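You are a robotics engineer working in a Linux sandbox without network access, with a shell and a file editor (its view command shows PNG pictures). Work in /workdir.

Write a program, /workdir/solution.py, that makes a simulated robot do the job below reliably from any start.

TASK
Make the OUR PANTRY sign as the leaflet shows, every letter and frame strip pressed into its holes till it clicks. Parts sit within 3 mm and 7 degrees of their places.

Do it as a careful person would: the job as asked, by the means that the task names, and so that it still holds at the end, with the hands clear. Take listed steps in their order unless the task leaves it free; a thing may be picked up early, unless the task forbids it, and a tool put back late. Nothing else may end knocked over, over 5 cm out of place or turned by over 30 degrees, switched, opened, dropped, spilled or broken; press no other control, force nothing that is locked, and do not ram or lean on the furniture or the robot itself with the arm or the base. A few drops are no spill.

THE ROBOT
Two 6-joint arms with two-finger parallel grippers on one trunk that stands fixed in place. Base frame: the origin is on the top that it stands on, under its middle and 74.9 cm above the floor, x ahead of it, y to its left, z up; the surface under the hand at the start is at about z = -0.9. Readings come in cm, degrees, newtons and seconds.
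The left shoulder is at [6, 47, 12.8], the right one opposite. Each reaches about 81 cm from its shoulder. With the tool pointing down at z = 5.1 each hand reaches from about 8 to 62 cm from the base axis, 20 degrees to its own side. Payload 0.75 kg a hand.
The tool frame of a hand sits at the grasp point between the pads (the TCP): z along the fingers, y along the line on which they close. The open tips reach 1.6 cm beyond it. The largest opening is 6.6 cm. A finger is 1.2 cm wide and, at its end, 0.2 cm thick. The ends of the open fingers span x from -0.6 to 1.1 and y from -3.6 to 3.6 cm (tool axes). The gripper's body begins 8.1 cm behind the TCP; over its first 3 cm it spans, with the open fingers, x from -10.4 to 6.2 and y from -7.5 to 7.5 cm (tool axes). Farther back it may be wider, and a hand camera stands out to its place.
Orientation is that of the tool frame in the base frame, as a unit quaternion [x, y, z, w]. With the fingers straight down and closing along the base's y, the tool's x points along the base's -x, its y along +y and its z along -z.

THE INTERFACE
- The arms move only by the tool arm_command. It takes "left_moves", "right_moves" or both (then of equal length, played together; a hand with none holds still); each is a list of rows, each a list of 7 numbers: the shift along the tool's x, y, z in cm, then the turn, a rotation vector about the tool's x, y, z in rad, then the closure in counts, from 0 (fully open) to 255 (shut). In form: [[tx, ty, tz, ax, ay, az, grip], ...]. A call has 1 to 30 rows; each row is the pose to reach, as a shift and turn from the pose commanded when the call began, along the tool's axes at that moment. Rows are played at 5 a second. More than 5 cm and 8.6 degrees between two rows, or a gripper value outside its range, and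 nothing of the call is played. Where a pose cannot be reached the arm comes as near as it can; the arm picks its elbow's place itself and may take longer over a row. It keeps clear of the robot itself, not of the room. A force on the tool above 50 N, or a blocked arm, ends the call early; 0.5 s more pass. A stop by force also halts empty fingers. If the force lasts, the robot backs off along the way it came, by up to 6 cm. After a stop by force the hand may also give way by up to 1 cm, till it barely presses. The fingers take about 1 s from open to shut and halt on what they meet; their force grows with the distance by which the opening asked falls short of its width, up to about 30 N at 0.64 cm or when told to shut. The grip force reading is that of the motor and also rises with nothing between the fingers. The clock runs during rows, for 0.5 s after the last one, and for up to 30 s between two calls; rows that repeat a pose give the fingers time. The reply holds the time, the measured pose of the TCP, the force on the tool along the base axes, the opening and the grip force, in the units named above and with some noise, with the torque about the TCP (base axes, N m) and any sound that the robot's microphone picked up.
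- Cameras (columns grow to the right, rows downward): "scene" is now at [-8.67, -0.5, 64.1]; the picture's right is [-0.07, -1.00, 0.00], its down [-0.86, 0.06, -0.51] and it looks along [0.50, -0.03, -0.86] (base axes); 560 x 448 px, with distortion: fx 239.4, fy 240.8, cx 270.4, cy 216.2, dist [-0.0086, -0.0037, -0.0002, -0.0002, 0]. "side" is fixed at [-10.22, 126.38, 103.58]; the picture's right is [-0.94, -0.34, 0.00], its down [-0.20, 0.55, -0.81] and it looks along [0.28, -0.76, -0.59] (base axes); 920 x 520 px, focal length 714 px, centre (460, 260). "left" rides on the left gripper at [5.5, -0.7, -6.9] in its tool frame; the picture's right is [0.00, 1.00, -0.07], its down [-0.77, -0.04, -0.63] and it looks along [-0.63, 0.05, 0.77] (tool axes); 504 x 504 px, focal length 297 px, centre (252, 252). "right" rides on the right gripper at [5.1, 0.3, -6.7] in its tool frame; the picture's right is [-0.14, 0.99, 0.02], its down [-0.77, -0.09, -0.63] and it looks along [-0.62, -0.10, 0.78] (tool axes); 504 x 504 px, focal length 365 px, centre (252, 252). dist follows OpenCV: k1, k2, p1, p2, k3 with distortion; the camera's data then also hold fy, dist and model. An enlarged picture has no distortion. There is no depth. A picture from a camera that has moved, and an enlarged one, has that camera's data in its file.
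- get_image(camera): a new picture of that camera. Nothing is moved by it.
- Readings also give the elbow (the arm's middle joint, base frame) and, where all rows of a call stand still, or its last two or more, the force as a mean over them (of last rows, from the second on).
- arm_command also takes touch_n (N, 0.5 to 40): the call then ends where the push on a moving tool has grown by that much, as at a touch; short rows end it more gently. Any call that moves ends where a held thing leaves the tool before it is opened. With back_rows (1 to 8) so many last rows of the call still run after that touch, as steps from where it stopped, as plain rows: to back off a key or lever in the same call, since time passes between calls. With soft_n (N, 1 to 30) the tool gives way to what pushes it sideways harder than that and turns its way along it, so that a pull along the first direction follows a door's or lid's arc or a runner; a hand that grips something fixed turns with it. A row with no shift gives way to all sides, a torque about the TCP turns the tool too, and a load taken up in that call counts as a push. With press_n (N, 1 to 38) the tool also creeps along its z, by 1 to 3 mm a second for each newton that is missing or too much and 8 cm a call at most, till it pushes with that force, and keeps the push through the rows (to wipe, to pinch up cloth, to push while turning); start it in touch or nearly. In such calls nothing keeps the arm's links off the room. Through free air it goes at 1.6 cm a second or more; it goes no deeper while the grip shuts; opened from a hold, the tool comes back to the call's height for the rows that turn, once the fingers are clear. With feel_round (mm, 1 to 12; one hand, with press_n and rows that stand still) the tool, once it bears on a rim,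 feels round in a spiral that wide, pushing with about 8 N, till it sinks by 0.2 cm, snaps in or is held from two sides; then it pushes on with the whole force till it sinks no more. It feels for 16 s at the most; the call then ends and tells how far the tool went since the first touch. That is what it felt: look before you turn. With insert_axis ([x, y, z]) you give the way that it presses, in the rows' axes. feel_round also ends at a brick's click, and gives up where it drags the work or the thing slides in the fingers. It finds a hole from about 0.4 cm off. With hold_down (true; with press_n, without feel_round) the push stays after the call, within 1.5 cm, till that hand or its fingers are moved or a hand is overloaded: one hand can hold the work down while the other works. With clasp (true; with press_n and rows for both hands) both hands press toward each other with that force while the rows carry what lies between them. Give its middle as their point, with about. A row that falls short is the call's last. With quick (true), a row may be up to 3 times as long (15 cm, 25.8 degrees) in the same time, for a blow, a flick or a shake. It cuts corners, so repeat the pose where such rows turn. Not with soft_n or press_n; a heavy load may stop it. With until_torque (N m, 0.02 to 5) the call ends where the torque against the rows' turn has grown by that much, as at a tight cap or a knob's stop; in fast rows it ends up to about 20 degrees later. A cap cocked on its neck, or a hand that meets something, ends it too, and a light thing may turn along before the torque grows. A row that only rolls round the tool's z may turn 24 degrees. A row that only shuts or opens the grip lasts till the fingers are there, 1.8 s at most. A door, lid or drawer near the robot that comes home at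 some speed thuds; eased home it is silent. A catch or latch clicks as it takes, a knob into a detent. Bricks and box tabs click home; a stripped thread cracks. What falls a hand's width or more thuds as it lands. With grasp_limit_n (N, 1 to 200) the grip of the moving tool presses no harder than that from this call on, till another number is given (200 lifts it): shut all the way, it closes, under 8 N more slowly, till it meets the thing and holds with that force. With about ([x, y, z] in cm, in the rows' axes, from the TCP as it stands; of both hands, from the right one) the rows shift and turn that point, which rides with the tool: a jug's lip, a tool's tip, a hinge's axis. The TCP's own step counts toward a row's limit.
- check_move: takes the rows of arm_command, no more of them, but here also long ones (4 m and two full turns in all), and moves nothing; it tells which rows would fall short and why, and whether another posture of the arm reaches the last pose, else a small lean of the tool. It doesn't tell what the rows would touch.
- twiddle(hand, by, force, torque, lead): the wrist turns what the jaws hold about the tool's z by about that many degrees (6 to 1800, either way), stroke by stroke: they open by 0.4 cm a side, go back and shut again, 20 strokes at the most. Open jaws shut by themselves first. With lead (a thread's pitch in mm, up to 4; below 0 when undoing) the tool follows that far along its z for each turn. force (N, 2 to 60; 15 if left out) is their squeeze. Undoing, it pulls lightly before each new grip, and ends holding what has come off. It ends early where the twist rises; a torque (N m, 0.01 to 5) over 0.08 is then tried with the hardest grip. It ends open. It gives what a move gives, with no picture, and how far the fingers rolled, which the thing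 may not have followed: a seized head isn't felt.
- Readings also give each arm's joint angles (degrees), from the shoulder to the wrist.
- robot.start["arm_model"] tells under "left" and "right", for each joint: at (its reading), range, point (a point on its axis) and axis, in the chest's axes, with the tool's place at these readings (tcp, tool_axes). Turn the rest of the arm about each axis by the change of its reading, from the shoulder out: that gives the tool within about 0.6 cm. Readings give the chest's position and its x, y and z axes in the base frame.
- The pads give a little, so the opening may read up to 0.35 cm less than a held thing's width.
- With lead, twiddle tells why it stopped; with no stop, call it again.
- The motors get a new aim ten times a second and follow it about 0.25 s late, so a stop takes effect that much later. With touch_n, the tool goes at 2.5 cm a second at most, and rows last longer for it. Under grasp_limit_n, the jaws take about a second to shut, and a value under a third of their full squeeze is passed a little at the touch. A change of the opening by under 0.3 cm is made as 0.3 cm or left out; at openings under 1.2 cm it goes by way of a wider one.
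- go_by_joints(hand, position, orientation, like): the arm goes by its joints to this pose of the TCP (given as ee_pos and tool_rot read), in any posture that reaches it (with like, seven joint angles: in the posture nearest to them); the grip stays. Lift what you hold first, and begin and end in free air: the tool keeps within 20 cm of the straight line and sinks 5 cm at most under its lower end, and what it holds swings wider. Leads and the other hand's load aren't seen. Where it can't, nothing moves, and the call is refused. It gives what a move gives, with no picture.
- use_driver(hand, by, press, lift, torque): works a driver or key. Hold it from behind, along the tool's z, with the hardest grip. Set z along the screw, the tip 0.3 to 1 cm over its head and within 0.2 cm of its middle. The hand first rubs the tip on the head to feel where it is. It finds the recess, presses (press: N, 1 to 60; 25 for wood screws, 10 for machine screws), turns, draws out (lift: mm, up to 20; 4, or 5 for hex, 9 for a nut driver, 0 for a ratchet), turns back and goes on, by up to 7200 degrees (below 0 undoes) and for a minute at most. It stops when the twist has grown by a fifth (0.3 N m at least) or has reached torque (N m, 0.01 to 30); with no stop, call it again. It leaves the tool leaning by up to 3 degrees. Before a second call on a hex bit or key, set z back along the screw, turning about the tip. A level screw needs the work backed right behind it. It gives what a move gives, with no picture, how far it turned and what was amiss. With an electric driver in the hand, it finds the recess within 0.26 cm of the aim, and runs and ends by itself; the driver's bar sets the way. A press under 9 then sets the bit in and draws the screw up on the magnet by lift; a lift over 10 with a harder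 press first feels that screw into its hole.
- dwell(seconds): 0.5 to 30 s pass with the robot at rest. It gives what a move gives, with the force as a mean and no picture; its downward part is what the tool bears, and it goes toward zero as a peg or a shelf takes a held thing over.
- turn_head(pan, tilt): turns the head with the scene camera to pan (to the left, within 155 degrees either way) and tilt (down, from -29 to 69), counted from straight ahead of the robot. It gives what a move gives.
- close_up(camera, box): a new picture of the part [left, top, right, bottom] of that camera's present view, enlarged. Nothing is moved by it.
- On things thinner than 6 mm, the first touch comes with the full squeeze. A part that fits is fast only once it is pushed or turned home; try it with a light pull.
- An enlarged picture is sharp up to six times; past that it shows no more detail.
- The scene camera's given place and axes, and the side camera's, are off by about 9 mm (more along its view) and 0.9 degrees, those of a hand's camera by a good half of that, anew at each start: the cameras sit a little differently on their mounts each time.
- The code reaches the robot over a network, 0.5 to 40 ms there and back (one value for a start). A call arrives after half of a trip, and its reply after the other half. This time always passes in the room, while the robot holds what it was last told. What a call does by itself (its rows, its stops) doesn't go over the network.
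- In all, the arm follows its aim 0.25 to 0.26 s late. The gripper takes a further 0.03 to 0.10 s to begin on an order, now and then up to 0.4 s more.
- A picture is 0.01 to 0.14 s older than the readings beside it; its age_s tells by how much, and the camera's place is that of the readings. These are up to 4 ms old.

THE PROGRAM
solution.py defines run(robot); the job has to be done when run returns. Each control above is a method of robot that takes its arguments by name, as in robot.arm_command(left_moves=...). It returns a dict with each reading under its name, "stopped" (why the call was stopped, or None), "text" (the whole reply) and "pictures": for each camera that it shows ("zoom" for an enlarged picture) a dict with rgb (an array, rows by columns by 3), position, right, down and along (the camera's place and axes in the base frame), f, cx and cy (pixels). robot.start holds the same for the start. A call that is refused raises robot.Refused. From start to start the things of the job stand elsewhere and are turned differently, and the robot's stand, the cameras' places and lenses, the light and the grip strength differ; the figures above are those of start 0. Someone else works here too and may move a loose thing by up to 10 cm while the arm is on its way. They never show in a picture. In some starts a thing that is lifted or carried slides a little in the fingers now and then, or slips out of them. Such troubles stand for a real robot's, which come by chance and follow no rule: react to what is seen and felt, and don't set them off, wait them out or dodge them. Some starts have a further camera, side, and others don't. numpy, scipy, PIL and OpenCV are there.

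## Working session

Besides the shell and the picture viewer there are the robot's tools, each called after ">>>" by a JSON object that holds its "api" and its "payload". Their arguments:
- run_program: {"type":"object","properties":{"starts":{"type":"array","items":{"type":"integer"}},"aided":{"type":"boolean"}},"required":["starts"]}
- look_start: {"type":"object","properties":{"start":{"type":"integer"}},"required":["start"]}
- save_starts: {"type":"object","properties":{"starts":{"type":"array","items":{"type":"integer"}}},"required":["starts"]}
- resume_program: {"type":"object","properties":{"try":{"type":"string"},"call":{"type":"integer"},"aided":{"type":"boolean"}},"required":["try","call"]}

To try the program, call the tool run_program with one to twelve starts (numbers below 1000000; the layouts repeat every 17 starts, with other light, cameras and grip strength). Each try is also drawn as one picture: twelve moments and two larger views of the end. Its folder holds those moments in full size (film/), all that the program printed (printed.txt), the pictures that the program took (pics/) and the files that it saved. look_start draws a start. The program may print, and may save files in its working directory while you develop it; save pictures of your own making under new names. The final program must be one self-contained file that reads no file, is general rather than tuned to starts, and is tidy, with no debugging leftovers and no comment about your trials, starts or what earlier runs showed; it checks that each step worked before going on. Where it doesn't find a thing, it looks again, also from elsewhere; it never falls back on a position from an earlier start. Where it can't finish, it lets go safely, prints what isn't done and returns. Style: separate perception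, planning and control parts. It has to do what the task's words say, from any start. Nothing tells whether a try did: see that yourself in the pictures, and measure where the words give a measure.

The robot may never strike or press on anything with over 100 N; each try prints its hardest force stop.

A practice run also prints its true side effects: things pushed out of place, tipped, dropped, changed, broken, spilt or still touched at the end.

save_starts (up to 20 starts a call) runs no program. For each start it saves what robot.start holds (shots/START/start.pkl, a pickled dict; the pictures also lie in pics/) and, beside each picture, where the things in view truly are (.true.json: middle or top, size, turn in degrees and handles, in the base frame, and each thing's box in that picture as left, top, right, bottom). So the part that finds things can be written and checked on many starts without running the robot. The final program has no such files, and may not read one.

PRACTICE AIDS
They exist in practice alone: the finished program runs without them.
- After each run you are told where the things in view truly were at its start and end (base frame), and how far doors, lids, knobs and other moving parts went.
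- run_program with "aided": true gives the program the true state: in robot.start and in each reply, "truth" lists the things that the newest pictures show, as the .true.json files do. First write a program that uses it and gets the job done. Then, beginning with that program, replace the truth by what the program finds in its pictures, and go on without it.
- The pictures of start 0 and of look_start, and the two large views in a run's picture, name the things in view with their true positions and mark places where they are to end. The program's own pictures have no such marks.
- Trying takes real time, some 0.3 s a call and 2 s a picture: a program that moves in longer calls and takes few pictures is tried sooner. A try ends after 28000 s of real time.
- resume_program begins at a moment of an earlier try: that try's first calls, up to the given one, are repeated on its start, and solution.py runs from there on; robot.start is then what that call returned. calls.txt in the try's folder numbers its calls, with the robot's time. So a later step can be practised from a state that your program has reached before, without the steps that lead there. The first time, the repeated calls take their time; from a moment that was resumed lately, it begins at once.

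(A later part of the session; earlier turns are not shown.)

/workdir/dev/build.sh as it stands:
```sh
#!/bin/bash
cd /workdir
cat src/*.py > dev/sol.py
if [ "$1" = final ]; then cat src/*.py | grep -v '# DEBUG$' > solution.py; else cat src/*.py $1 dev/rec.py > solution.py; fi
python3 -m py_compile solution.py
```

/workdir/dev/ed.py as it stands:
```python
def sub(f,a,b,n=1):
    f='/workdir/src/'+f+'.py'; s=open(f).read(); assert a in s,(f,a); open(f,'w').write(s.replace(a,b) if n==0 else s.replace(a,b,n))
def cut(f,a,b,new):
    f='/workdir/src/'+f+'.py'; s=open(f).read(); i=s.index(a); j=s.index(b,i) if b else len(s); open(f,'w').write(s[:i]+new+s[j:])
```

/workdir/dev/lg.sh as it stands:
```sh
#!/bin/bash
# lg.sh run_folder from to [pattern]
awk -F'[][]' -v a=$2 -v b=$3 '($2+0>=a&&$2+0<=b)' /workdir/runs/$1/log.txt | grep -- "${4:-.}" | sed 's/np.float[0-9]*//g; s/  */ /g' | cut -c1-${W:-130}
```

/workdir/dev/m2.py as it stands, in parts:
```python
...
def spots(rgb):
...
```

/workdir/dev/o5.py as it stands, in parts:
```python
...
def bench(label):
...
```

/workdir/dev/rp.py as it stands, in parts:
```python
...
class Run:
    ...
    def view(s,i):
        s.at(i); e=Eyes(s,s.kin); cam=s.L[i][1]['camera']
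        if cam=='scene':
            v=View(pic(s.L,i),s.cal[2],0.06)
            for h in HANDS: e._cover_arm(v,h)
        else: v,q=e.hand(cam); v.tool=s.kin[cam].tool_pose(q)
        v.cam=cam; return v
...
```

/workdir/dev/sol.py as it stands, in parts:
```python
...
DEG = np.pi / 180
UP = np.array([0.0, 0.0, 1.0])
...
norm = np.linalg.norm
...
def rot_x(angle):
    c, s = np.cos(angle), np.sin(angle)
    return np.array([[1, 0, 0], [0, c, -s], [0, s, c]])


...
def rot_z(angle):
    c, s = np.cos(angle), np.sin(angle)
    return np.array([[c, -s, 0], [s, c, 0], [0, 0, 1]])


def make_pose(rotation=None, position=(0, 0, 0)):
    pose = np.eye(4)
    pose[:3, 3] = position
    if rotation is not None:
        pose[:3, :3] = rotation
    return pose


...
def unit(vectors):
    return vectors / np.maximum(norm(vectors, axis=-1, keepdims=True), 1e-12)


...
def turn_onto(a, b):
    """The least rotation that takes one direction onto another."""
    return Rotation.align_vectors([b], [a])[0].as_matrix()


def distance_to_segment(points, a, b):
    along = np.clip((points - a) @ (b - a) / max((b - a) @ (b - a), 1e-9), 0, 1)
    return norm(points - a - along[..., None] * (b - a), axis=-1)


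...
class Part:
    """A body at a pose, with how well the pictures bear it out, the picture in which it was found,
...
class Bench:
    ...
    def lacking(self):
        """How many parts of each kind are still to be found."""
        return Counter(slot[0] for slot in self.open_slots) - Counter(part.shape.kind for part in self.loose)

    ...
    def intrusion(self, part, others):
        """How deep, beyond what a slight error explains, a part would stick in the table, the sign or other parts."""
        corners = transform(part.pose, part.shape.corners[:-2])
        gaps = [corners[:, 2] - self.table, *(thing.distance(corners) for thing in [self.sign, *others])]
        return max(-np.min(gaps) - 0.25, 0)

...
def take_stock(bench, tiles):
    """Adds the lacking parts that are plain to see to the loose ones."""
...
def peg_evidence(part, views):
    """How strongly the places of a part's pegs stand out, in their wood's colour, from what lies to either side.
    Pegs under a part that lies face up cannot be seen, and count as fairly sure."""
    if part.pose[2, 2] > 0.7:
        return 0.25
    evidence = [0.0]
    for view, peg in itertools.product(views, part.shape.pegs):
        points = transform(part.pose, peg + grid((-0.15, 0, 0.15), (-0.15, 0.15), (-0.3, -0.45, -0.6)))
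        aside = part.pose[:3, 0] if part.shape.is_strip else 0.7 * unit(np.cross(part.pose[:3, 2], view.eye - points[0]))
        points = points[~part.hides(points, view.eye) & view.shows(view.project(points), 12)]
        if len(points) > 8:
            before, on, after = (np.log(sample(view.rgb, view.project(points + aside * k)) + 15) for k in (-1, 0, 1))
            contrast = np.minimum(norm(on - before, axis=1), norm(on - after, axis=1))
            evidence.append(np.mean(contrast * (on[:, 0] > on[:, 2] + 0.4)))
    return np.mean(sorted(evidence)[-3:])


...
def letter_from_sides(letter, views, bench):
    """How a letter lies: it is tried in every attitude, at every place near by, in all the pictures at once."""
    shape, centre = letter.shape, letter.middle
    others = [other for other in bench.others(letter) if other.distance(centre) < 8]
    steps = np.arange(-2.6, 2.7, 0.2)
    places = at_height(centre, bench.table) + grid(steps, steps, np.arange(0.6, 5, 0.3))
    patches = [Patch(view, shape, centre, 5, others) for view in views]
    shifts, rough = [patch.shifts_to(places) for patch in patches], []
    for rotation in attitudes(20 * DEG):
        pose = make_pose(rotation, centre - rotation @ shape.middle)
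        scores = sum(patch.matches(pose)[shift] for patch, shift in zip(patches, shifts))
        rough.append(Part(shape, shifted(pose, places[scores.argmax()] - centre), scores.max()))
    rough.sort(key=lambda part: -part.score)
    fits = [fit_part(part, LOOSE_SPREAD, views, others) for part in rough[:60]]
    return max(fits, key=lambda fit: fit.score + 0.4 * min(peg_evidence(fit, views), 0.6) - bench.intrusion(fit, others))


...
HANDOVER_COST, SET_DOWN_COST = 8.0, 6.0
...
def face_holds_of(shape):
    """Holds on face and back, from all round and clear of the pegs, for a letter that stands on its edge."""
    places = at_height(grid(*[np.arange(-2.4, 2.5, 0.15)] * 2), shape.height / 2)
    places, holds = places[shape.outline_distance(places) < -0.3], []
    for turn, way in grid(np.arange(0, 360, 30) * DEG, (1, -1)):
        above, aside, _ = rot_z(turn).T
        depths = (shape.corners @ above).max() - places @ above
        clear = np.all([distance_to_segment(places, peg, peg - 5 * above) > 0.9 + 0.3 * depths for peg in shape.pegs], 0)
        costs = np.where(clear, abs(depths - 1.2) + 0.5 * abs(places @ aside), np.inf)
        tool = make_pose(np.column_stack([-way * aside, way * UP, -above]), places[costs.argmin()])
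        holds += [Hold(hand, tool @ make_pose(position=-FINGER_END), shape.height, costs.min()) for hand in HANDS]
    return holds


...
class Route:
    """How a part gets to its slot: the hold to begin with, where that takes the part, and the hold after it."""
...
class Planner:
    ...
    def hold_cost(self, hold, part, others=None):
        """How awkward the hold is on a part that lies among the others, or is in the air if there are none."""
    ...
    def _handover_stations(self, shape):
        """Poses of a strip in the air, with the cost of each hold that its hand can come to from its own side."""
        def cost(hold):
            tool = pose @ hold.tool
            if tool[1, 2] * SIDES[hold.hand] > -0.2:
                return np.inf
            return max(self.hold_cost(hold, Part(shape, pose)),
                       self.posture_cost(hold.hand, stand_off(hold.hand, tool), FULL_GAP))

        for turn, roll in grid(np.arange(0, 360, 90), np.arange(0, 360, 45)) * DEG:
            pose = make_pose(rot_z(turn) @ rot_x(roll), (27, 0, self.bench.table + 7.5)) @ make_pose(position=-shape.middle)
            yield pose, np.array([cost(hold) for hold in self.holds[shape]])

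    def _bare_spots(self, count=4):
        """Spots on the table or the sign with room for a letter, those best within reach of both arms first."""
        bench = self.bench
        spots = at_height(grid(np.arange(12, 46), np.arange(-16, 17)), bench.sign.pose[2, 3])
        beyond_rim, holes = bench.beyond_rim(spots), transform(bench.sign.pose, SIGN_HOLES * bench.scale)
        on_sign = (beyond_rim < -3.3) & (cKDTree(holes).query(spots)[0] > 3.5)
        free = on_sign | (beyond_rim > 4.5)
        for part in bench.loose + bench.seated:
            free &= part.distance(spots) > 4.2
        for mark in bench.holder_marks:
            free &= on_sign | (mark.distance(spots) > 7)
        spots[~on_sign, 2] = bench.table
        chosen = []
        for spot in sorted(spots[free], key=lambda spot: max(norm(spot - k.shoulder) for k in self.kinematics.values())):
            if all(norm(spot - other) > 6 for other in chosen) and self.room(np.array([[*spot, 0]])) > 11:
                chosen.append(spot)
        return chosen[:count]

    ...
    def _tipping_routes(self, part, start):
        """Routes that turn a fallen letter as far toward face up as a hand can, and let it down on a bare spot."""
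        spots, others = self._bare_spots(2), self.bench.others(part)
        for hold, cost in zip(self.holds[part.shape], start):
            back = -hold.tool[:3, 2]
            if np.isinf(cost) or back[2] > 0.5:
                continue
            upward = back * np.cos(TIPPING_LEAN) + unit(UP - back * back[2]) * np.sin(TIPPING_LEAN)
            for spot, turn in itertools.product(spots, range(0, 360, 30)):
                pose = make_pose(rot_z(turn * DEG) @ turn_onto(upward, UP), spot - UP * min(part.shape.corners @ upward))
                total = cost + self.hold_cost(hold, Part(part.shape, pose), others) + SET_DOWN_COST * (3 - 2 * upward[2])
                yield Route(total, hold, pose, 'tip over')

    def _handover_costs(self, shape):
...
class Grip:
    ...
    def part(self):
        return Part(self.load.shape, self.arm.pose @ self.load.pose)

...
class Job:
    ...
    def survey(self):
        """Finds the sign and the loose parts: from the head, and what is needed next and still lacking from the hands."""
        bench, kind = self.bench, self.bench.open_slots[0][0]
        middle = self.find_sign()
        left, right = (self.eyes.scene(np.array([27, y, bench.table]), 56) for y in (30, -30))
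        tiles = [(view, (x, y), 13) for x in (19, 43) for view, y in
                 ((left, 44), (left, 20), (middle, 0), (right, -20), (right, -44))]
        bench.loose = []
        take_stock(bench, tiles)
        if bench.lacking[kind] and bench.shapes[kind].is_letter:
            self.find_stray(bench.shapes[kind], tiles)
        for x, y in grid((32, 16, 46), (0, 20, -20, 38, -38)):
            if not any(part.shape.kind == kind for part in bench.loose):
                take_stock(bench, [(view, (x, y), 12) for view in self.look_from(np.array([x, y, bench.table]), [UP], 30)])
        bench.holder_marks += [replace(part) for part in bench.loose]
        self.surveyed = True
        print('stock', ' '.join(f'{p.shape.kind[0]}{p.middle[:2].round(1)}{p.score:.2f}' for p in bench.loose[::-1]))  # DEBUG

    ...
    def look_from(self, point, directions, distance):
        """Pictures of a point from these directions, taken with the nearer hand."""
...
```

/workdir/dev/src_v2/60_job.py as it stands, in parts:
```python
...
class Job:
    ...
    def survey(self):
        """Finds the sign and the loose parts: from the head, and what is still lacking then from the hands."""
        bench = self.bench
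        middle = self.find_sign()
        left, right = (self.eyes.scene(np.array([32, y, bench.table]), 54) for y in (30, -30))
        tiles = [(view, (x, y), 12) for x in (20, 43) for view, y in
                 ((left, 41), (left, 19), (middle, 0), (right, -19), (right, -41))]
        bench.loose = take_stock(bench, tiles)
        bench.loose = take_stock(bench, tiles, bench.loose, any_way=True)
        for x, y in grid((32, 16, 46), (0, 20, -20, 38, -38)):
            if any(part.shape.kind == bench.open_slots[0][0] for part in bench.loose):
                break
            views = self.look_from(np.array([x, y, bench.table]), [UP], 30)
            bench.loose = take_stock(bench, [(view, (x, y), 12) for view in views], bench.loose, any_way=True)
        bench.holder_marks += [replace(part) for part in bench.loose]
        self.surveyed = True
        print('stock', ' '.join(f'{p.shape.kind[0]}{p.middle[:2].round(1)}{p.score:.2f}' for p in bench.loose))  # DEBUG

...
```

```bash
cd /workdir/dev; cat > f1.py <<'E'
from ed import *
sub('31_parts','''        aside = part.pose[:3, 0] if part.shape.is_strip else 0.7 * unit(np.cross(part.pose[:3, 2], view.eye - points[0]))
''','''        along, _, upward = part.pose[:3, :3].T
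        aside = along if part.shape.is_strip else 0.7 * unit(np.cross(upward, view.eye - points[0]))
''')
sub('31_parts','''    return max(fits, key=lambda fit: fit.score + 0.4 * min(peg_evidence(fit, views), 0.6) - bench.intrusion(fit, others))
''','''    merits = [fit.score + 0.4 * min(peg_evidence(fit, views), 0.6) - bench.intrusion(fit, others) for fit in fits]
    return fits[np.argmax(merits)]
''')
sub('40_planning','''        clear = np.all([distance_to_segment(places, peg, peg - 5 * above) > 0.9 + 0.3 * depths for peg in shape.pegs], 0)
        costs = np.where(clear, abs''','''        gaps = np.min([distance_to_segment(places, peg, peg - 5 * above) for peg in shape.pegs], axis=0)
        costs = np.where(gaps > 0.9 + 0.3 * depths, abs''')
sub('40_planning','''            pose = make_pose(rot_z(turn) @ rot_x(roll), (27, 0, self.bench.table + 7.5)) @ make_pose(position=-shape.middle)
''','''            middle = make_pose(rot_z(turn) @ rot_x(roll), (27, 0, self.bench.table + 7.5))
            pose = middle @ make_pose(position=-shape.middle)
''')
sub('40_planning','''        chosen = []
        for spot in sorted(spots[free], key=lambda spot: max(norm(spot - k.shoulder) for k in self.kinematics.values())):
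''','''        chosen, shoulders = [], [each.shoulder for each in self.kinematics.values()]
        for spot in sorted(spots[free], key=lambda spot: norm(spot - shoulders, axis=1).max()):
''')
sub('40_planning','''            for spot, turn in itertools.product(spots, range(0, 360, 30)):
                pose = make_pose(rot_z(turn * DEG) @ turn_onto(upward, UP), spot - UP * min(part.shape.corners @ upward))
                total = cost + self.hold_cost(hold, Part(part.shape, pose), others) + SET_DOWN_COST * (3 - 2 * upward[2])
                yield Route(total, hold, pose, 'tip over')
''','''            foot, cost = min(part.shape.corners @ upward), cost + SET_DOWN_COST * (3 - 2 * upward[2])
            for spot, turn in itertools.product(spots, range(0, 360, 30)):
                pose = make_pose(rot_z(turn * DEG) @ turn_onto(upward, UP), spot - UP * foot)
                yield Route(cost + self.hold_cost(hold, Part(part.shape, pose), others), hold, pose, 'tip over')
''')
sub('60_job','''        """Finds the sign and the loose parts: from the head, and what is needed next and still lacking from the hands."""''',
'''        """Finds the sign and the loose parts from the head; the hands look for the next part if it is still lacking."""''')
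sub('60_job','''                take_stock(bench, [(view, (x, y), 12) for view in self.look_from(np.array([x, y, bench.table]), [UP], 30)])
''','''                views = self.look_from(np.array([x, y, bench.table]), [UP], 30)
                take_stock(bench, [(view, (x, y), 12) for view in views])
''')
E
python3 f1.py; cd ..; dev/build.sh final; python3 dev/lint.py; cd dev; a=$(grep -n "===== ('R', 7" ../runs/020_start103/log.txt | head -1 | sed 's/.*\[\([0-9]*\)\].*/\1/'); W=150 ./lg.sh 020_start103 $a $((a+48)) 'route\|load\|sign\|down\|feel\|grasp' | cut -c1-125
```

```text
edges_from unused local {'up'}
[] 2354 2 False
[211] route insert left 1.5 4.118366810484794 [ 0. -0.5 -0.87]
[219] grasp [-0.09 0.04 0.08] [-0.03 0.04 0.04] 0.6 -0.198366810484794 [ 0.03 -0.53 3.75]
[223] sign 0.89 [-0.01 0.03 0. -0. 0. -0.03] 0.99 [ 0.01 -0. 0. 0.01 0.03 -0.01]
[223] load 0.71 [ 0.02 -0.2 -0.07 3.13 -0.28 -0.31]
[231] down 0.7 [ 0.23 -0.24 1. 0.23 -0.23 1.03] [-4. 4. 0.6]
[232] down 0.45 [ 0.21 -0.22 0.83 0.23 -0.21 0.9 ] [ 6.2 -6.6 4.1]
[233] down 0.2 [ 0.18 -0.22 0.84 0.19 -0.21 0.91] [ 1.3 -0.8 8.3]
[234] feel 0.25 [ 0.23 -0.11 0.83 0.05 -0.26 0.9 ] [-4.6 6.3 4.2]
[235] feel 0.25 [ 0.28 -0.43 0.79 0.28 -0.43 0.87] [-4.5 5. 3.6]
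[236] feel 0.25 [-0.06 -0.19 0.84 0.15 0.01 0.9 ] [ 5.1 -5.1 1.5]
[237] feel 0.25 [ 0.08 -0.37 0.83 0.07 -0.37 0.9 ] [ 5.7 -7.3 1.6]
[238] down -0.1 [ 0.05 -0.37 0.82 0.08 -0.34 0.92] [-0.5 0.1 6.8]
[239] feel 0.5 [ 0.27 0.08 0.8 -0.1 -0.21 0.88] [-5.1 6.2 4.9]
[240] feel 0.5 [ 0.23 -0.47 0.8 0.23 -0.47 0.88] [-3.8 4.3 4.1]
[241] feel 0.5 [-0.2 0.02 0.75 0.16 0.36 0.82] [ 6. -4. 2.3]
[242] feel 0.5 [ 0.02 -0.3 0.8 0.04 -0.28 0.87] [ 4.7 -6.6 1.6]
[243] down -0.1 [-0.02 -0.25 0.82 0.01 -0.22 0.88] [-1.1 1.2 7.1]
[247] sign 0.88 [ 0. -0.01 0. -0. 0. -0.03] 0.99 [-0. 0. 0. 0.02 0.04 -0. ]
[247] load 0.79 [-0.02 -0.28 0.02 0.43 -0.12 -1.69]
[252] down 0.7 [ 0.03 -0.04 0.59 0.03 -0.04 0.6 ] [ 0.3 -0.1 2.1]
[253] down 0.45 [-0.02 -0.05 0.47 -0.03 -0.06 0.5 ] [ 3.5 -3.7 0.9]
[254] down 0.2 [ 0.01 -0.04 0.14 0.02 -0.04 0.14] [-1.6 2.1 2.5]
[255] down -0.1 [ 0.03 -0.09 0.09 0.03 -0.09 0.12] [ 1.3 -1.3 7.3]
```

```bash
cd /workdir; dev/build.sh final; python3 dev/lint.py; rm -rf dev/src_v7; cp -r src dev/src_v7; md5sum solution.py; tail -n 4 solution.py; grep -n "open(\|pickle\|dump(" solution.py
```

```text
edges_from unused local {'up'}
[] 2354 2 False
a5215220e3eff571977309bb9e4596ff  solution.py


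def run(robot):
    Job(robot).run()
2136:                self.reopen(slot)
2138:    def reopen(self, slot):
2343:            self.reopen(slot)
```

>>> {"api": "run_program", "payload": {"starts": [112,113,114,115,116,117,118,119,120,121,122,125]}}

```text
start 112: the program ran to its end; ended at 890 s after 528 calls; force stops 0; side effects: none; picture: runs/021_start112/film.png
truly, at the start (base frame, cm): sign board middle [31.1, -11.8, 0.4], turned 173.0 degrees; o-shaped letter middle [40.7, 20.8, 1.4], turned -100.0 degrees; u-shaped letter middle [34.5, 27.3, 1.4], turned -100.0 degrees; r-shaped letter middle [47.9, 19.4, 1.4], turned -101.0 degrees; p-shaped letter middle [41.7, 26.0, 1.4], turned -101.0 degrees; a-shaped letter middle [32.6, 17.0, 1.4], turned -101.0 degrees; n-shaped letter middle [48.9, 24.7, 1.4], turned 79.0 degrees; t-shaped letter middle [39.8, 15.7, 1.4], turned -100.0 degrees; r-shaped letter middle [33.5, 22.1, 1.4], turned -101.0 degrees; y-shaped letter middle [46.9, 14.3, 1.4], turned -100.0 degrees; long frame strip middle [34.9, -34.1, 1.6], turned 172.0 degrees; long frame strip middle [33.8, -41.9, 1.6], turned 172.0 degrees; short frame strip middle [38.0, -28.8, 0.6], turned 86.0 degrees; short frame strip middle [33.3, -45.8, 1.6], turned 82.0 degrees; letter board middle [40.7, 20.8, 0.5], turned -100.0 degrees; pantry sign leaflet middle [65.9, -3.6, 13.1], turned -94.0 degrees
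truly, at the end (base frame, cm): sign board middle [31.3, -11.6, 0.4], turned 172.0 degrees; o-shaped letter middle [35.3, -15.5, 1.3], turned 172.0 degrees; u-shaped letter middle [30.8, -14.9, 1.3], turned 172.0 degrees; r-shaped letter middle [25.2, -7.3, 1.3], turned 172.0 degrees; p-shaped letter middle [42.6, -9.6, 1.3], turned 173.0 degrees; a-shaped letter middle [38.3, -9.0, 1.3], turned 173.0 degrees; n-shaped letter middle [33.9, -8.5, 1.3], turned -8.0 degrees; t-shaped letter middle [29.5, -7.9, 1.3], turned 172.0 degrees; r-shaped letter middle [26.4, -14.3, 1.3], turned 173.0 degrees; y-shaped letter middle [20.9, -6.7, 1.3], turned 173.0 degrees; long frame strip middle [32.4, -3.0, 1.5], turned 172.0 degrees; long frame strip middle [30.2, -20.1, 1.5], turned 172.0 degrees; short frame strip middle [16.5, -9.6, 1.5], turned -7.0 degrees; short frame strip middle [46.1, -13.5, 1.5], turned 173.0 degrees; frame board middle [34.1, -40.0, 0.5], turned -98.0 degrees
The sign is complete.

start 113: the program ran to its end; ended at 1425 s after 899 calls; force stops 1, the hardest at 50 N; side effects: none; picture: runs/021_start113/film.png
truly, at the start (base frame, cm): sign board middle [29.2, -6.6, 0.3], turned -30.0 degrees; o-shaped letter middle [33.7, 23.1, 1.3], turned 95.0 degrees; u-shaped letter middle [26.0, 27.7, 1.3], turned -85.0 degrees; r-shaped letter middle [40.9, 23.6, 1.3], turned -86.0 degrees; p-shaped letter middle [33.2, 28.3, 1.3], turned -86.0 degrees; a-shaped letter middle [26.8, 17.3, 1.3], turned -85.0 degrees; n-shaped letter middle [40.5, 28.9, 1.3], turned 94.0 degrees; t-shaped letter middle [34.1, 17.9, 1.3], turned -84.0 degrees; r-shaped letter middle [26.4, 22.5, 1.3], turned -86.0 degrees; y-shaped letter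 middle [41.3, 18.5, 1.3], turned -85.0 degrees; long frame strip middle [38.4, -32.8, 1.5], turned -179.0 degrees; long frame strip middle [38.6, -40.6, 1.5], turned -179.0 degrees; short frame strip middle [39.0, -25.9, 0.5], turned -82.0 degrees; short frame strip middle [38.7, -44.5, 1.5], turned 91.0 degrees; letter board middle [33.6, 23.1, 0.4], turned -85.0 degrees; pantry sign leaflet middle [60.1, -5.5, 13.0], turned -86.0 degrees
truly, at the end (base frame, cm): sign board middle [29.1, -6.2, 0.3], turned -30.0 degrees; o-shaped letter middle [26.8, -1.0, 1.2], turned 151.0 degrees; u-shaped letter middle [30.7, -3.2, 1.2], turned -30.0 degrees; r-shaped letter middle [33.1, -12.4, 1.2], turned -29.0 degrees; p-shaped letter middle [17.9, -3.7, 1.2], turned -30.0 degrees; a-shaped letter middle [21.7, -5.9, 1.2], turned -30.0 degrees; n-shaped letter middle [25.5, -8.0, 1.2], turned 150.0 degrees; t-shaped letter middle [29.3, -10.2, 1.2], turned -30.0 degrees; r-shaped letter middle [34.6, -5.4, 1.2], turned -29.0 degrees; y-shaped letter middle [36.9, -14.5, 1.2], turned -30.0 degrees; long frame strip middle [24.8, -13.6, 1.4], turned 150.0 degrees; long frame strip middle [33.3, 1.3, 1.5], turned 151.0 degrees; short frame strip middle [16.1, 1.2, 1.4], turned -30.0 degrees; short frame strip middle [42.0, -13.5, 1.4], turned 150.0 degrees; frame board middle [38.6, -38.6, 0.4], turned -89.0 degrees; striped tea towel middle [11.3, -85.6, 2.2], its own corners [[22.4, -92.5, 1.4], [11.2, -80.1, 0.4], [15.1, -79.6, 1.5], [3.1, -96.8, 0.4]], 29% lying open
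Setback: the long strip does not click
Setback: the left arm stopped: stopped in row 3 (left hand): the force on the tool passed its limit at 50 N (the readings are from after the stop); the commanded pose is now the measured one
Setback: the long strip does not click
Setback: the long strip does not click
Setback: the long strip does not click
Setback: the long strip does not click
Setback: the long strip does not click
Not done: long strip (no click)

start 114: the program ran to its end; ended at 1108 s after 694 calls; force stops 0; side effects: none; picture: runs/021_start114/film.png
truly, at the start (base frame, cm): sign board middle [34.5, -9.4, 0.1], turned 173.0 degrees; o-shaped letter middle [39.2, 24.9, 1.2], turned 82.0 degrees; u-shaped letter middle [32.0, 31.6, 1.2], turned -97.0 degrees; r-shaped letter middle [47.0, 23.8, 1.2], turned -98.0 degrees; p-shaped letter middle [39.9, 30.6, 1.2], turned -98.0 degrees; a-shaped letter middle [30.5, 20.3, 1.2], turned -98.0 degrees; n-shaped letter middle [47.8, 29.6, 1.2], turned 82.0 degrees; t-shaped letter middle [38.4, 19.2, 1.2], turned -98.0 degrees; r-shaped letter middle [31.2, 25.9, 1.2], turned -98.0 degrees; y-shaped letter middle [46.3, 18.2, 1.2], turned -98.0 degrees; long frame strip middle [36.7, -30.5, 1.4], turned 174.0 degrees; long frame strip middle [35.8, -39.0, 1.4], turned 174.0 degrees; short frame strip middle [36.3, -34.8, 1.4], turned 84.0 degrees; short frame strip middle [35.3, -43.3, 1.4], turned 84.0 degrees; letter board middle [39.2, 24.9, 0.2], turned -98.0 degrees; frame board middle [36.0, -36.9, 0.2], turned -96.0 degrees
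truly, at the end (base frame, cm): sign board middle [34.6, -9.3, 0.1], turned 173.0 degrees; o-shaped letter middle [39.0, -13.6, 1.1], turned -8.0 degrees; u-shaped letter middle [34.1, -13.0, 1.1], turned 173.0 degrees; r-shaped letter middle [27.9, -4.6, 1.1], turned 173.0 degrees; p-shaped letter middle [46.9, -7.1, 1.1], turned 172.0 degrees; a-shaped letter middle [42.2, -6.5, 1.1], turned 173.0 degrees; n-shaped letter middle [37.4, -5.9, 1.1], turned -7.0 degrees; t-shaped letter middle [32.7, -5.3, 1.1], turned 172.0 degrees; r-shaped letter middle [29.2, -12.3, 1.1], turned 173.0 degrees; y-shaped letter middle [23.1, -4.1, 1.1], turned 172.0 degrees; long frame strip middle [33.4, -18.6, 1.3], turned 173.0 degrees; long frame strip middle [35.8, 0.0, 1.3], turned 173.0 degrees; short frame strip middle [18.4, -7.2, 1.3], turned 173.0 degrees; short frame strip middle [50.8, -11.4, 1.3], turned 173.0 degrees; frame board middle [36.0, -36.9, 0.2], turned -96.0 degrees; striped tea towel middle [7.0, -82.5, 1.9], its own corners [[17.4, -90.5, 1.1], [7.5, -77.0, 0.1], [11.4, -76.9, 1.2], [-2.2, -92.9, 0.1]], 29% lying open
The sign is complete.

start 115: the program ran to its end; ended at 769 s after 515 calls; force stops 0; side effects: none; picture: runs/021_start115/film.png
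truly, at the start (base frame, cm): sign board middle [26.3, 3.0, 0.5], turned -95.0 degrees; o-shaped letter middle [31.7, 33.0, 1.5], turned 89.0 degrees; u-shaped letter middle [24.4, 38.5, 1.5], turned -91.0 degrees; r-shaped letter middle [39.1, 32.8, 1.5], turned -92.0 degrees; p-shaped letter middle [31.8, 38.3, 1.5], turned -92.0 degrees; a-shaped letter middle [24.2, 27.9, 1.5], turned -91.0 degrees; n-shaped letter middle [39.2, 38.2, 1.5], turned 88.0 degrees; t-shaped letter middle [31.6, 27.7, 1.5], turned -91.0 degrees; r-shaped letter middle [24.3, 33.1, 1.5], turned -92.0 degrees; y-shaped letter middle [38.9, 27.5, 1.5], turned -91.0 degrees; long frame strip middle [24.0, -22.7, 1.6], turned 179.0 degrees; long frame strip middle [23.9, -30.7, 1.6], turned 179.0 degrees; short frame strip middle [23.9, -26.7, 1.6], turned 89.0 degrees; short frame strip middle [21.7, -16.0, 0.6], turned -94.0 degrees; pantry sign leaflet middle [53.5, 4.0, 13.1], turned -103.0 degrees; letter board middle [31.7, 33.0, 0.5], turned -91.0 degrees
truly, at the end (base frame, cm): sign board middle [26.2, 3.0, 0.5], turned -95.0 degrees; o-shaped letter middle [30.0, 7.2, 1.4], turned 86.0 degrees; u-shaped letter middle [29.7, 2.7, 1.4], turned -95.0 degrees; r-shaped letter middle [22.2, -3.4, 1.4], turned -95.0 degrees; p-shaped letter middle [23.7, 14.4, 1.4], turned -95.0 degrees; a-shaped letter middle [23.3, 9.9, 1.4], turned -94.0 degrees; n-shaped letter middle [23.0, 5.4, 1.4], turned 85.0 degrees; t-shaped letter middle [22.6, 1.0, 1.4], turned -95.0 degrees; r-shaped letter middle [29.3, -1.9, 1.4], turned -95.0 degrees; y-shaped letter middle [21.9, -7.9, 1.4], turned -94.0 degrees; long frame strip middle [34.9, 2.3, 1.6], turned -94.0 degrees; long frame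 strip middle [17.5, 3.7, 1.6], turned -94.0 degrees; short frame strip middle [25.0, -12.1, 1.6], turned 85.0 degrees; short frame strip middle [27.4, 18.1, 1.6], turned 85.0 degrees; letter board middle [31.6, 33.0, 0.5], turned -91.0 degrees; frame board middle [23.9, -28.7, 0.5], turned -91.0 degrees
The sign is complete.

start 116: the program ran to its end; ended at 702 s after 437 calls; force stops 0; side effects: none; picture: runs/021_start116/film.png
truly, at the start (base frame, cm): sign board middle [21.9, 0.1, 0.0], turned 94.0 degrees; o-shaped letter middle [26.1, 30.6, 1.0], turned 89.0 degrees; u-shaped letter middle [18.5, 36.3, 1.0], turned -91.0 degrees; r-shaped letter middle [33.8, 30.5, 1.0], turned -91.0 degrees; p-shaped letter middle [26.1, 36.2, 1.0], turned -91.0 degrees; a-shaped letter middle [18.3, 25.2, 1.0], turned -91.0 degrees; n-shaped letter middle [33.9, 36.1, 1.0], turned 89.0 degrees; t-shaped letter middle [26.0, 25.1, 1.0], turned -91.0 degrees; r-shaped letter middle [18.4, 30.7, 1.0], turned -91.0 degrees; y-shaped letter middle [33.7, 25.0, 1.0], turned -91.0 degrees; long frame strip middle [19.3, -22.3, 1.2], turned 173.0 degrees; long frame strip middle [18.3, -30.5, 1.2], turned 173.0 degrees; short frame strip middle [18.8, -26.4, 1.2], turned 83.0 degrees; short frame strip middle [17.8, -34.6, 1.2], turned 83.0 degrees; pantry sign leaflet middle [49.3, 6.4, 12.6], turned -96.0 degrees; letter board middle [26.1, 30.6, 0.0], turned -91.0 degrees
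truly, at the end (base frame, cm): sign board middle [21.9, 0.1, 0.0], turned 94.0 degrees; o-shaped letter middle [18.7, -4.9, 0.9], turned 94.0 degrees; u-shaped letter middle [18.3, -0.2, 0.9], turned 94.0 degrees; r-shaped letter middle [18.0, 4.6, 0.9], turned 94.0 degrees; p-shaped letter middle [26.4, -11.2, 0.9], turned 94.0 degrees; a-shaped letter middle [26.0, -6.6, 0.9], turned 94.0 degrees; n-shaped letter middle [25.7, -2.0, 0.9], turned 94.0 degrees; t-shaped letter middle [25.3, 2.7, 0.9], turned 94.0 degrees; r-shaped letter middle [25.0, 7.3, 0.9], turned 94.0 degrees; y-shaped letter middle [24.7, 11.9, 0.9], turned 94.0 degrees; long frame strip middle [31.0, 0.7, 1.1], turned 94.0 degrees; long frame strip middle [12.9, -0.6, 1.1], turned 94.0 degrees; short frame strip middle [23.1, -15.7, 1.1], turned 94.0 degrees; short frame strip middle [20.8, 15.9, 1.1], turned 94.0 degrees; letter board middle [26.0, 30.7, 0.0], turned -91.0 degrees; frame board middle [18.5, -28.5, 0.0], turned -97.0 degrees
The sign is complete.

start 117: the program ran to its end; ended at 811 s after 523 calls; force stops 0; side effects: none; picture: runs/021_start117/film.png
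truly, at the start (base frame, cm): sign board middle [32.7, 7.6, -0.2], turned -5.0 degrees; o-shaped letter middle [40.8, 35.8, 0.9], turned 98.0 degrees; u-shaped letter middle [31.7, 40.6, 0.9], turned -82.0 degrees; r-shaped letter middle [49.1, 37.0, 0.9], turned -82.0 degrees; p-shaped letter middle [39.9, 41.8, 0.9], turned -82.0 degrees; a-shaped letter middle [33.4, 28.7, 0.9], turned -82.0 degrees; n-shaped letter middle [48.2, 43.0, 0.9], turned 98.0 degrees; t-shaped letter middle [41.7, 29.9, 0.9], turned -82.0 degrees; r-shaped letter middle [32.5, 34.6, 0.9], turned -82.0 degrees; y-shaped letter middle [49.9, 31.1, 0.9], turned -82.0 degrees; long frame strip middle [28.6, -22.4, 1.1], turned 164.0 degrees; long frame strip middle [26.2, -31.1, 1.1], turned 164.0 degrees; short frame strip middle [27.4, -26.7, 1.1], turned 74.0 degrees; short frame strip middle [29.0, -12.8, -0.1], turned -92.0 degrees; frame board middle [26.8, -28.9, -0.2], turned -106.0 degrees; letter board middle [40.8, 35.8, -0.2], turned -82.0 degrees
truly, at the end (base frame, cm): sign board middle [32.7, 7.7, -0.2], turned -5.0 degrees; o-shaped letter middle [27.9, 12.0, 0.8], turned 175.0 degrees; u-shaped letter middle [33.0, 11.6, 0.8], turned -5.0 degrees; r-shaped letter middle [39.8, 3.1, 0.8], turned -6.0 degrees; p-shaped letter middle [19.8, 5.0, 0.8], turned -5.0 degrees; a-shaped letter middle [24.8, 4.5, 0.8], turned -5.0 degrees; n-shaped letter middle [29.8, 4.0, 0.8], turned 175.0 degrees; t-shaped letter middle [34.8, 3.6, 0.8], turned -5.0 degrees; r-shaped letter middle [38.2, 11.1, 0.8], turned -5.0 degrees; y-shaped letter middle [44.8, 2.6, 0.8], turned -5.0 degrees; long frame strip middle [31.7, -2.1, 1.0], turned 175.0 degrees; long frame strip middle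 [33.6, 17.5, 1.0], turned 175.0 degrees; short frame strip middle [15.6, 9.3, 1.0], turned -6.0 degrees; short frame strip middle [49.7, 6.1, 1.0], turned 175.0 degrees; striped tea towel middle [9.2, -71.0, 1.5], its own corners [[19.8, -78.6, 0.7], [9.6, -65.4, -0.2], [13.5, -65.2, 0.8], [0.3, -81.6, -0.2]], 29% lying open; letter board middle [40.8, 35.9, -0.2], turned -82.0 degrees
The sign is complete.

start 118: the program ran to its end; ended at 985 s after 562 calls; force stops 0; side effects: none; picture: runs/021_start118/film.png
truly, at the start (base frame, cm): sign board middle [36.3, -8.0, 0.0], turned 2.0 degrees; o-shaped letter middle [37.4, 26.6, 1.1], turned 99.0 degrees; u-shaped letter middle [28.1, 31.2, 1.1], turned -81.0 degrees; r-shaped letter middle [45.6, 28.0, 1.1], turned -81.0 degrees; p-shaped letter middle [36.4, 32.6, 1.1], turned -81.0 degrees; a-shaped letter middle [30.1, 19.3, 1.1], turned -81.0 degrees; n-shaped letter middle [44.7, 34.0, 1.1], turned 99.0 degrees; t-shaped letter middle [38.4, 20.7, 1.1], turned -81.0 degrees; r-shaped letter middle [29.1, 25.2, 1.1], turned -81.0 degrees; y-shaped letter middle [43.8, 15.0, 0.3], turned -94.0 degrees; long frame strip middle [41.7, -27.8, 1.3], turned -178.0 degrees; long frame strip middle [42.0, -36.8, 1.3], turned -178.0 degrees; short frame strip middle [41.8, -32.3, 1.3], turned 92.0 degrees; short frame strip middle [42.1, -41.4, 1.3], turned 92.0 degrees; letter board middle [37.4, 26.6, 0.0], turned -81.0 degrees; frame board middle [41.9, -34.6, 0.0], turned -88.0 degrees
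truly, at the end (base frame, cm): sign board middle [36.1, -7.8, 0.0], turned 2.0 degrees; o-shaped letter middle [30.9, -4.1, 1.0], turned -179.0 degrees; u-shaped letter middle [36.0, -3.9, 1.0], turned 2.0 degrees; r-shaped letter middle [41.2, -3.7, 1.0], turned 2.0 degrees; p-shaped letter middle [23.6, -12.1, 1.0], turned 2.0 degrees; a-shaped letter middle [28.7, -12.0, 1.0], turned 2.0 degrees; n-shaped letter middle [33.7, -11.8, 1.0], turned 2.0 degrees; t-shaped letter middle [38.8, -11.6, 1.0], turned 2.0 degrees; r-shaped letter middle [43.9, -11.5, 1.0], turned 2.0 degrees; y-shaped letter middle [48.9, -11.3, 1.0], turned 2.0 degrees; long frame strip middle [36.5, -17.7, 1.2], turned -178.0 degrees; long frame strip middle [35.8, 2.1, 1.2], turned -178.0 degrees; short frame strip middle [19.0, -8.3, 1.2], turned -178.0 degrees; short frame strip middle [53.3, -7.3, 1.2], turned -178.0 degrees; striped tea towel middle [16.8, -82.3, 1.7], its own corners [[28.1, -88.9, 0.9], [16.7, -76.8, 0.0], [20.6, -76.2, 1.0], [8.9, -93.7, 0.0]], 29% lying open; frame board middle [41.9, -34.6, 0.0], turned -88.0 degrees
The sign is complete.

start 119: the program ran to its end; ended at 1266 s after 503 calls; force stops 0; side effects: none; picture: runs/021_start119/film.png
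truly, at the start (base frame, cm): sign board middle [36.4, -2.7, -0.3], turned 178.0 degrees; o-shaped letter middle [38.0, 27.7, 0.7], turned 95.0 degrees; u-shaped letter middle [30.1, 32.4, 0.7], turned -85.0 degrees; r-shaped letter middle [45.4, 28.3, 0.7], turned -85.0 degrees; p-shaped letter middle [37.5, 33.1, 0.7], turned -84.0 degrees; a-shaped letter middle [31.0, 21.7, 0.7], turned -85.0 degrees; n-shaped letter middle [44.9, 33.7, 0.7], turned 95.0 degrees; t-shaped letter middle [38.0, 20.2, 0.7], turned -4.0 degrees; r-shaped letter middle [30.5, 27.1, 0.7], turned -85.0 degrees; y-shaped letter middle [45.9, 23.0, 0.7], turned -85.0 degrees; long frame strip middle [34.8, -28.8, 0.9], turned 179.0 degrees; long frame strip middle [34.7, -36.8, 0.9], turned 179.0 degrees; short frame strip middle [34.7, -32.8, 0.9], turned 89.0 degrees; short frame strip middle [34.6, -40.8, 0.9], turned -90.0 degrees; letter board middle [38.0, 27.7, -0.2], turned -85.0 degrees; pantry sign leaflet middle [65.6, -1.1, 12.4], turned -93.0 degrees
truly, at the end (base frame, cm): sign board middle [36.5, -2.7, -0.3], turned 178.0 degrees; o-shaped letter middle [40.9, -6.4, 0.7], turned -2.0 degrees; u-shaped letter middle [36.3, -6.2, 0.7], turned 177.0 degrees; r-shaped letter middle [31.7, -6.0, 0.7], turned 177.0 degrees; p-shaped letter middle [47.8, 0.3, 0.7], turned 178.0 degrees; a-shaped letter middle [43.3, 0.5, 0.7], turned 179.0 degrees; n-shaped letter middle [38.9, 0.7, 0.7], turned 178.0 degrees; t-shaped letter middle [37.9, 20.3, 0.7], turned -3.0 degrees; r-shaped letter middle [43.3, 0.7, 2.0], turned 156.0 degrees; y-shaped letter middle [45.7, 23.2, 0.7], turned -85.0 degrees; long frame strip middle [34.8, -28.8, 0.9], turned 179.0 degrees; long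 frame strip middle [34.7, -36.8, 0.9], turned 179.0 degrees; short frame strip middle [34.7, -32.8, 0.9], turned 89.0 degrees; short frame strip middle [34.6, -40.8, 0.9], turned -90.0 degrees; striped tea towel middle [12.4, -81.7, 1.6], its own corners [[23.3, -88.9, 0.7], [12.5, -76.1, -0.2], [16.5, -75.8, 0.8], [3.9, -92.6, -0.2]], 29% lying open; frame board middle [34.7, -34.8, -0.2], turned -91.0 degrees
Setback: the left arm stopped: stopped in row 7 (left hand): the held thing left the tool; the commanded pose is now the measured one
Setback: no A is in sight
Setback: no R is in sight
Setback: no R is in sight
Setback: no R is in sight
Setback: the fingers did not get the R
Setback: the fingers did not get the R
Setback: the R has moved
Not done: R, T, Y, long strip, long strip, short strip, short strip

start 120: the program ran to its end; ended at 701 s after 449 calls; force stops 0; side effects: none; picture: runs/021_start120/film.png
truly, at the start (base frame, cm): sign board middle [32.2, -2.3, -0.1], turned 2.0 degrees; o-shaped letter middle [31.8, 26.4, 1.0], turned 91.0 degrees; u-shaped letter middle [23.3, 32.2, 1.0], turned -89.0 degrees; r-shaped letter middle [40.2, 26.9, 1.0], turned 91.0 degrees; p-shaped letter middle [31.6, 32.4, 1.0], turned -89.0 degrees; a-shaped letter middle [23.6, 20.2, 1.0], turned -89.0 degrees; n-shaped letter middle [40.0, 32.5, 1.0], turned 91.0 degrees; t-shaped letter middle [31.9, 20.4, 1.0], turned -89.0 degrees; r-shaped letter middle [23.5, 26.6, 1.0], turned 91.0 degrees; y-shaped letter middle [40.2, 20.5, 1.0], turned -89.0 degrees; long frame strip middle [36.7, -28.4, 1.2], turned -177.0 degrees; long frame strip middle [37.2, -37.3, 1.2], turned -177.0 degrees; short frame strip middle [36.9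, -32.9, 1.2], turned 93.0 degrees; short frame strip middle [37.4, -41.8, 1.2], turned 93.0 degrees; letter board middle [31.8, 26.4, 0.0], turned -89.0 degrees; pantry sign leaflet middle [62.3, -0.9, 12.5], turned -87.0 degrees
truly, at the end (base frame, cm): sign board middle [32.3, -2.3, -0.1], turned 2.0 degrees; o-shaped letter middle [27.0, 1.4, 0.9], turned -178.0 degrees; u-shaped letter middle [32.1, 1.6, 0.9], turned 2.0 degrees; r-shaped letter middle [37.3, 1.8, 0.9], turned 2.0 degrees; p-shaped letter middle [19.8, -6.6, 0.9], turned 2.0 degrees; a-shaped letter middle [24.9, -6.5, 0.9], turned 2.0 degrees; n-shaped letter middle [29.9, -6.3, 0.9], turned 2.0 degrees; t-shaped letter middle [34.9, -6.1, 0.9], turned 2.0 degrees; r-shaped letter middle [40.0, -5.9, 0.9], turned 2.0 degrees; y-shaped letter middle [45.0, -5.8, 0.9], turned 2.0 degrees; long frame strip middle [31.9, 7.5, 1.1], turned -178.0 degrees; long frame strip middle [32.6, -12.1, 1.1], turned -178.0 degrees; short frame strip middle [49.4, -1.7, 1.1], turned 2.0 degrees; short frame strip middle [15.2, -2.9, 1.1], turned -178.0 degrees; frame board middle [37.0, -35.1, 0.0], turned -87.0 degrees; striped tea towel middle [16.6, -86.0, 1.7], its own corners [[28.1, -92.3, 0.8], [16.3, -80.5, -0.1], [20.2, -79.8, 0.9], [9.1, -97.7, -0.1]], 29% lying open
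The sign is complete.

start 121: the program ran to its end; ended at 737 s after 484 calls; force stops 0; side effects: none; picture: runs/021_start121/film.png
truly, at the start (base frame, cm): sign board middle [35.2, -7.0, 0.5], turned -82.0 degrees; o-shaped letter middle [33.1, 26.2, 1.5], turned 100.0 degrees; u-shaped letter middle [24.8, 30.2, 1.5], turned -80.0 degrees; r-shaped letter middle [40.5, 27.5, 1.5], turned -80.0 degrees; p-shaped letter middle [32.1, 31.5, 1.5], turned -80.0 degrees; a-shaped letter middle [26.7, 19.6, 1.5], turned -80.0 degrees; n-shaped letter middle [39.5, 32.9, 1.5], turned 100.0 degrees; t-shaped letter middle [34.1, 21.0, 1.5], turned -80.0 degrees; r-shaped letter middle [25.8, 24.8, 1.5], turned -80.0 degrees; y-shaped letter middle [41.5, 22.3, 1.5], turned -80.0 degrees; long frame strip middle [38.4, -29.5, 1.7], turned -174.0 degrees; long frame strip middle [39.2, -37.6, 1.7], turned -174.0 degrees; short frame strip middle [38.8, -33.6, 1.7], turned 96.0 degrees; short frame strip middle [39.6, -41.6, 1.7], turned 96.0 degrees; letter board middle [33.1, 26.2, 0.6], turned -80.0 degrees; pantry sign leaflet middle [59.8, 5.3, 13.2], turned -82.0 degrees
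truly, at the end (base frame, cm): sign board middle [35.3, -7.3, 0.5], turned -82.0 degrees; o-shaped letter middle [38.1, -2.2, 1.4], turned 98.0 degrees; u-shaped letter middle [38.8, -6.8, 1.4], turned -81.0 degrees; r-shaped letter middle [39.5, -11.4, 1.4], turned -81.0 degrees; p-shaped letter middle [30.2, 3.4, 1.4], turned -82.0 degrees; a-shaped letter middle [30.9, -1.1, 1.4], turned -82.0 degrees; n-shaped letter middle [31.5, -5.6, 1.4], turned 99.0 degrees; t-shaped letter middle [32.2, -10.0, 1.4], turned -82.0 degrees; r-shaped letter middle [32.8, -14.5, 1.4], turned -82.0 degrees; y-shaped letter middle [33.5, -19.0, 1.4], turned -81.0 degrees; long frame strip middle [26.6, -8.6, 1.6], turned -82.0 degrees; long frame strip middle [44.1, -6.0, 1.6], turned 98.0 degrees; short frame strip middle [33.1, 7.9, 1.6], turned 98.0 degrees; short frame strip middle [37.6, -22.5, 1.6], turned 98.0 degrees; striped tea towel middle [23.3, -85.2, 2.3], its own corners [[35.0, -90.8, 1.5], [22.7, -79.6, 0.6], [26.5, -78.8, 1.6], [16.3, -97.1, 0.6]], 29% lying open; frame board middle [39.0, -35.6, 0.6], turned -84.0 degrees
The sign is complete.

start 122: the program ran to its end; ended at 933 s after 601 calls; force stops 0; side effects: none; picture: runs/021_start122/film.png
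truly, at the start (base frame, cm): sign board middle [30.7, -0.6, 0.1], turned 173.0 degrees; o-shaped letter middle [35.7, 29.3, 1.1], turned -92.0 degrees; u-shaped letter middle [28.4, 35.0, 1.1], turned -92.0 degrees; r-shaped letter middle [43.1, 28.9, 1.1], turned -92.0 degrees; p-shaped letter middle [35.8, 34.7, 1.1], turned -93.0 degrees; a-shaped letter middle [27.9, 24.2, 1.1], turned -92.0 degrees; n-shaped letter middle [43.3, 34.4, 1.1], turned 88.0 degrees; t-shaped letter middle [35.4, 23.9, 1.1], turned -92.0 degrees; r-shaped letter middle [28.2, 29.6, 1.1], turned -92.0 degrees; y-shaped letter middle [42.9, 23.6, 1.1], turned -92.0 degrees; long frame strip middle [21.4, -20.9, 1.3], turned 179.0 degrees; long frame strip middle [21.2, -28.9, 1.3], turned 179.0 degrees; short frame strip middle [21.3, -24.9, 1.3], turned 89.0 degrees; short frame strip middle [21.1, -33.0, 1.3], turned 89.0 degrees; pantry sign leaflet middle [59.0, -5.5, 12.8], turned -99.0 degrees; letter board middle [35.6, 29.3, 0.2], turned -92.0 degrees
truly, at the end (base frame, cm): sign board middle [30.8, -0.7, 0.1], turned 173.0 degrees; o-shaped letter middle [34.9, -4.8, 1.1], turned 172.0 degrees; u-shaped letter middle [30.3, -4.2, 1.1], turned 173.0 degrees; r-shaped letter middle [24.5, 3.6, 1.1], turned 173.0 degrees; p-shaped letter middle [42.4, 1.3, 1.1], turned 173.0 degrees; a-shaped letter middle [37.9, 1.9, 1.1], turned 172.0 degrees; n-shaped letter middle [33.5, 2.5, 1.1], turned 173.0 degrees; t-shaped letter middle [29.0, 3.0, 1.1], turned 173.0 degrees; r-shaped letter middle [25.7, -3.6, 1.1], turned 172.0 degrees; y-shaped letter middle [20.1, 4.2, 1.1], turned 173.0 degrees; long frame strip middle [31.9, 8.0, 1.2], turned 173.0 degrees; long frame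 strip middle [29.6, -9.5, 1.2], turned 173.0 degrees; short frame strip middle [46.0, -2.7, 1.2], turned 173.0 degrees; short frame strip middle [15.6, 1.3, 1.2], turned 173.0 degrees; letter board middle [35.6, 29.3, 0.2], turned -93.0 degrees; frame board middle [21.3, -26.9, 0.2], turned -91.0 degrees
Setback: the left arm stopped: stopped in row 6 (left hand): the held thing left the tool; the commanded pose is now the measured one
The sign is complete.

start 125: the program ran to its end; ended at 712 s after 455 calls; force stops 0; side effects: none; picture: runs/021_start125/film.png
truly, at the start (base frame, cm): sign board middle [37.3, -2.9, 0.0], turned -84.0 degrees; o-shaped letter middle [34.0, 24.7, 1.0], turned 99.0 degrees; u-shaped letter middle [25.7, 28.5, 1.0], turned -79.0 degrees; r-shaped letter middle [41.3, 26.1, 1.0], turned -79.0 degrees; p-shaped letter middle [33.0, 30.0, 1.0], turned -79.0 degrees; a-shaped letter middle [27.8, 18.1, 1.0], turned -79.0 degrees; n-shaped letter middle [40.2, 31.4, 1.0], turned 101.0 degrees; t-shaped letter middle [35.1, 19.6, 1.0], turned -79.0 degrees; r-shaped letter middle [26.8, 23.3, 1.0], turned -79.0 degrees; y-shaped letter middle [42.3, 21.0, 1.0], turned -79.0 degrees; long frame strip middle [29.1, -27.1, 1.1], turned -176.0 degrees; long frame strip middle [34.6, -39.0, 1.2], turned 168.0 degrees; short frame strip middle [35.4, -35.1, 1.2], turned 78.0 degrees; short frame strip middle [33.7, -42.9, 1.2], turned 78.0 degrees; letter board middle [34.0, 24.8, 0.0], turned -79.0 degrees; pantry sign leaflet middle [59.9, 1.2, 12.6], turned -91.0 degrees
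truly, at the end (base frame, cm): sign board middle [37.4, -3.2, 0.0], turned -84.0 degrees; o-shaped letter middle [40.3, 1.7, 0.9], turned 96.0 degrees; u-shaped letter middle [40.8, -2.8, 0.9], turned -84.0 degrees; r-shaped letter middle [34.6, -10.2, 0.9], turned -84.0 degrees; p-shaped letter middle [32.8, 7.5, 0.9], turned -84.0 degrees; a-shaped letter middle [33.2, 3.1, 0.9], turned -83.0 degrees; n-shaped letter middle [33.7, -1.4, 0.9], turned 96.0 degrees; t-shaped letter middle [34.2, -5.8, 0.9], turned -84.0 degrees; r-shaped letter middle [41.3, -7.4, 0.9], turned -84.0 degrees; y-shaped letter middle [35.1, -14.6, 0.9], turned -84.0 degrees; long frame strip middle [46.0, -2.3, 1.1], turned -84.0 degrees; long frame strip middle [28.7, -4.1, 1.1], turned 96.0 degrees; short frame strip middle [35.8, 11.9, 1.1], turned 96.0 degrees; short frame strip middle [39.0, -18.3, 1.1], turned 96.0 degrees; frame board middle [35.0, -37.0, 0.0], turned -102.0 degrees; striped tea towel middle [11.1, -84.2, 1.8], its own corners [[22.1, -91.2, 1.0], [11.1, -78.6, 0.1], [15.0, -78.2, 1.1], [2.8, -95.3, 0.1]], 29% lying open
The sign is complete.
```

```bash
cd /workdir; cp solution.py dev/final_v7.py; dev/build.sh; sed -n 440,443p runs/021_start113/calls.txt | cut -c1-200
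```

```text
440 679.5 s arm_command
441 679.5 s close_up
442 686.0 s arm_command
443 686.0 s get_image
```

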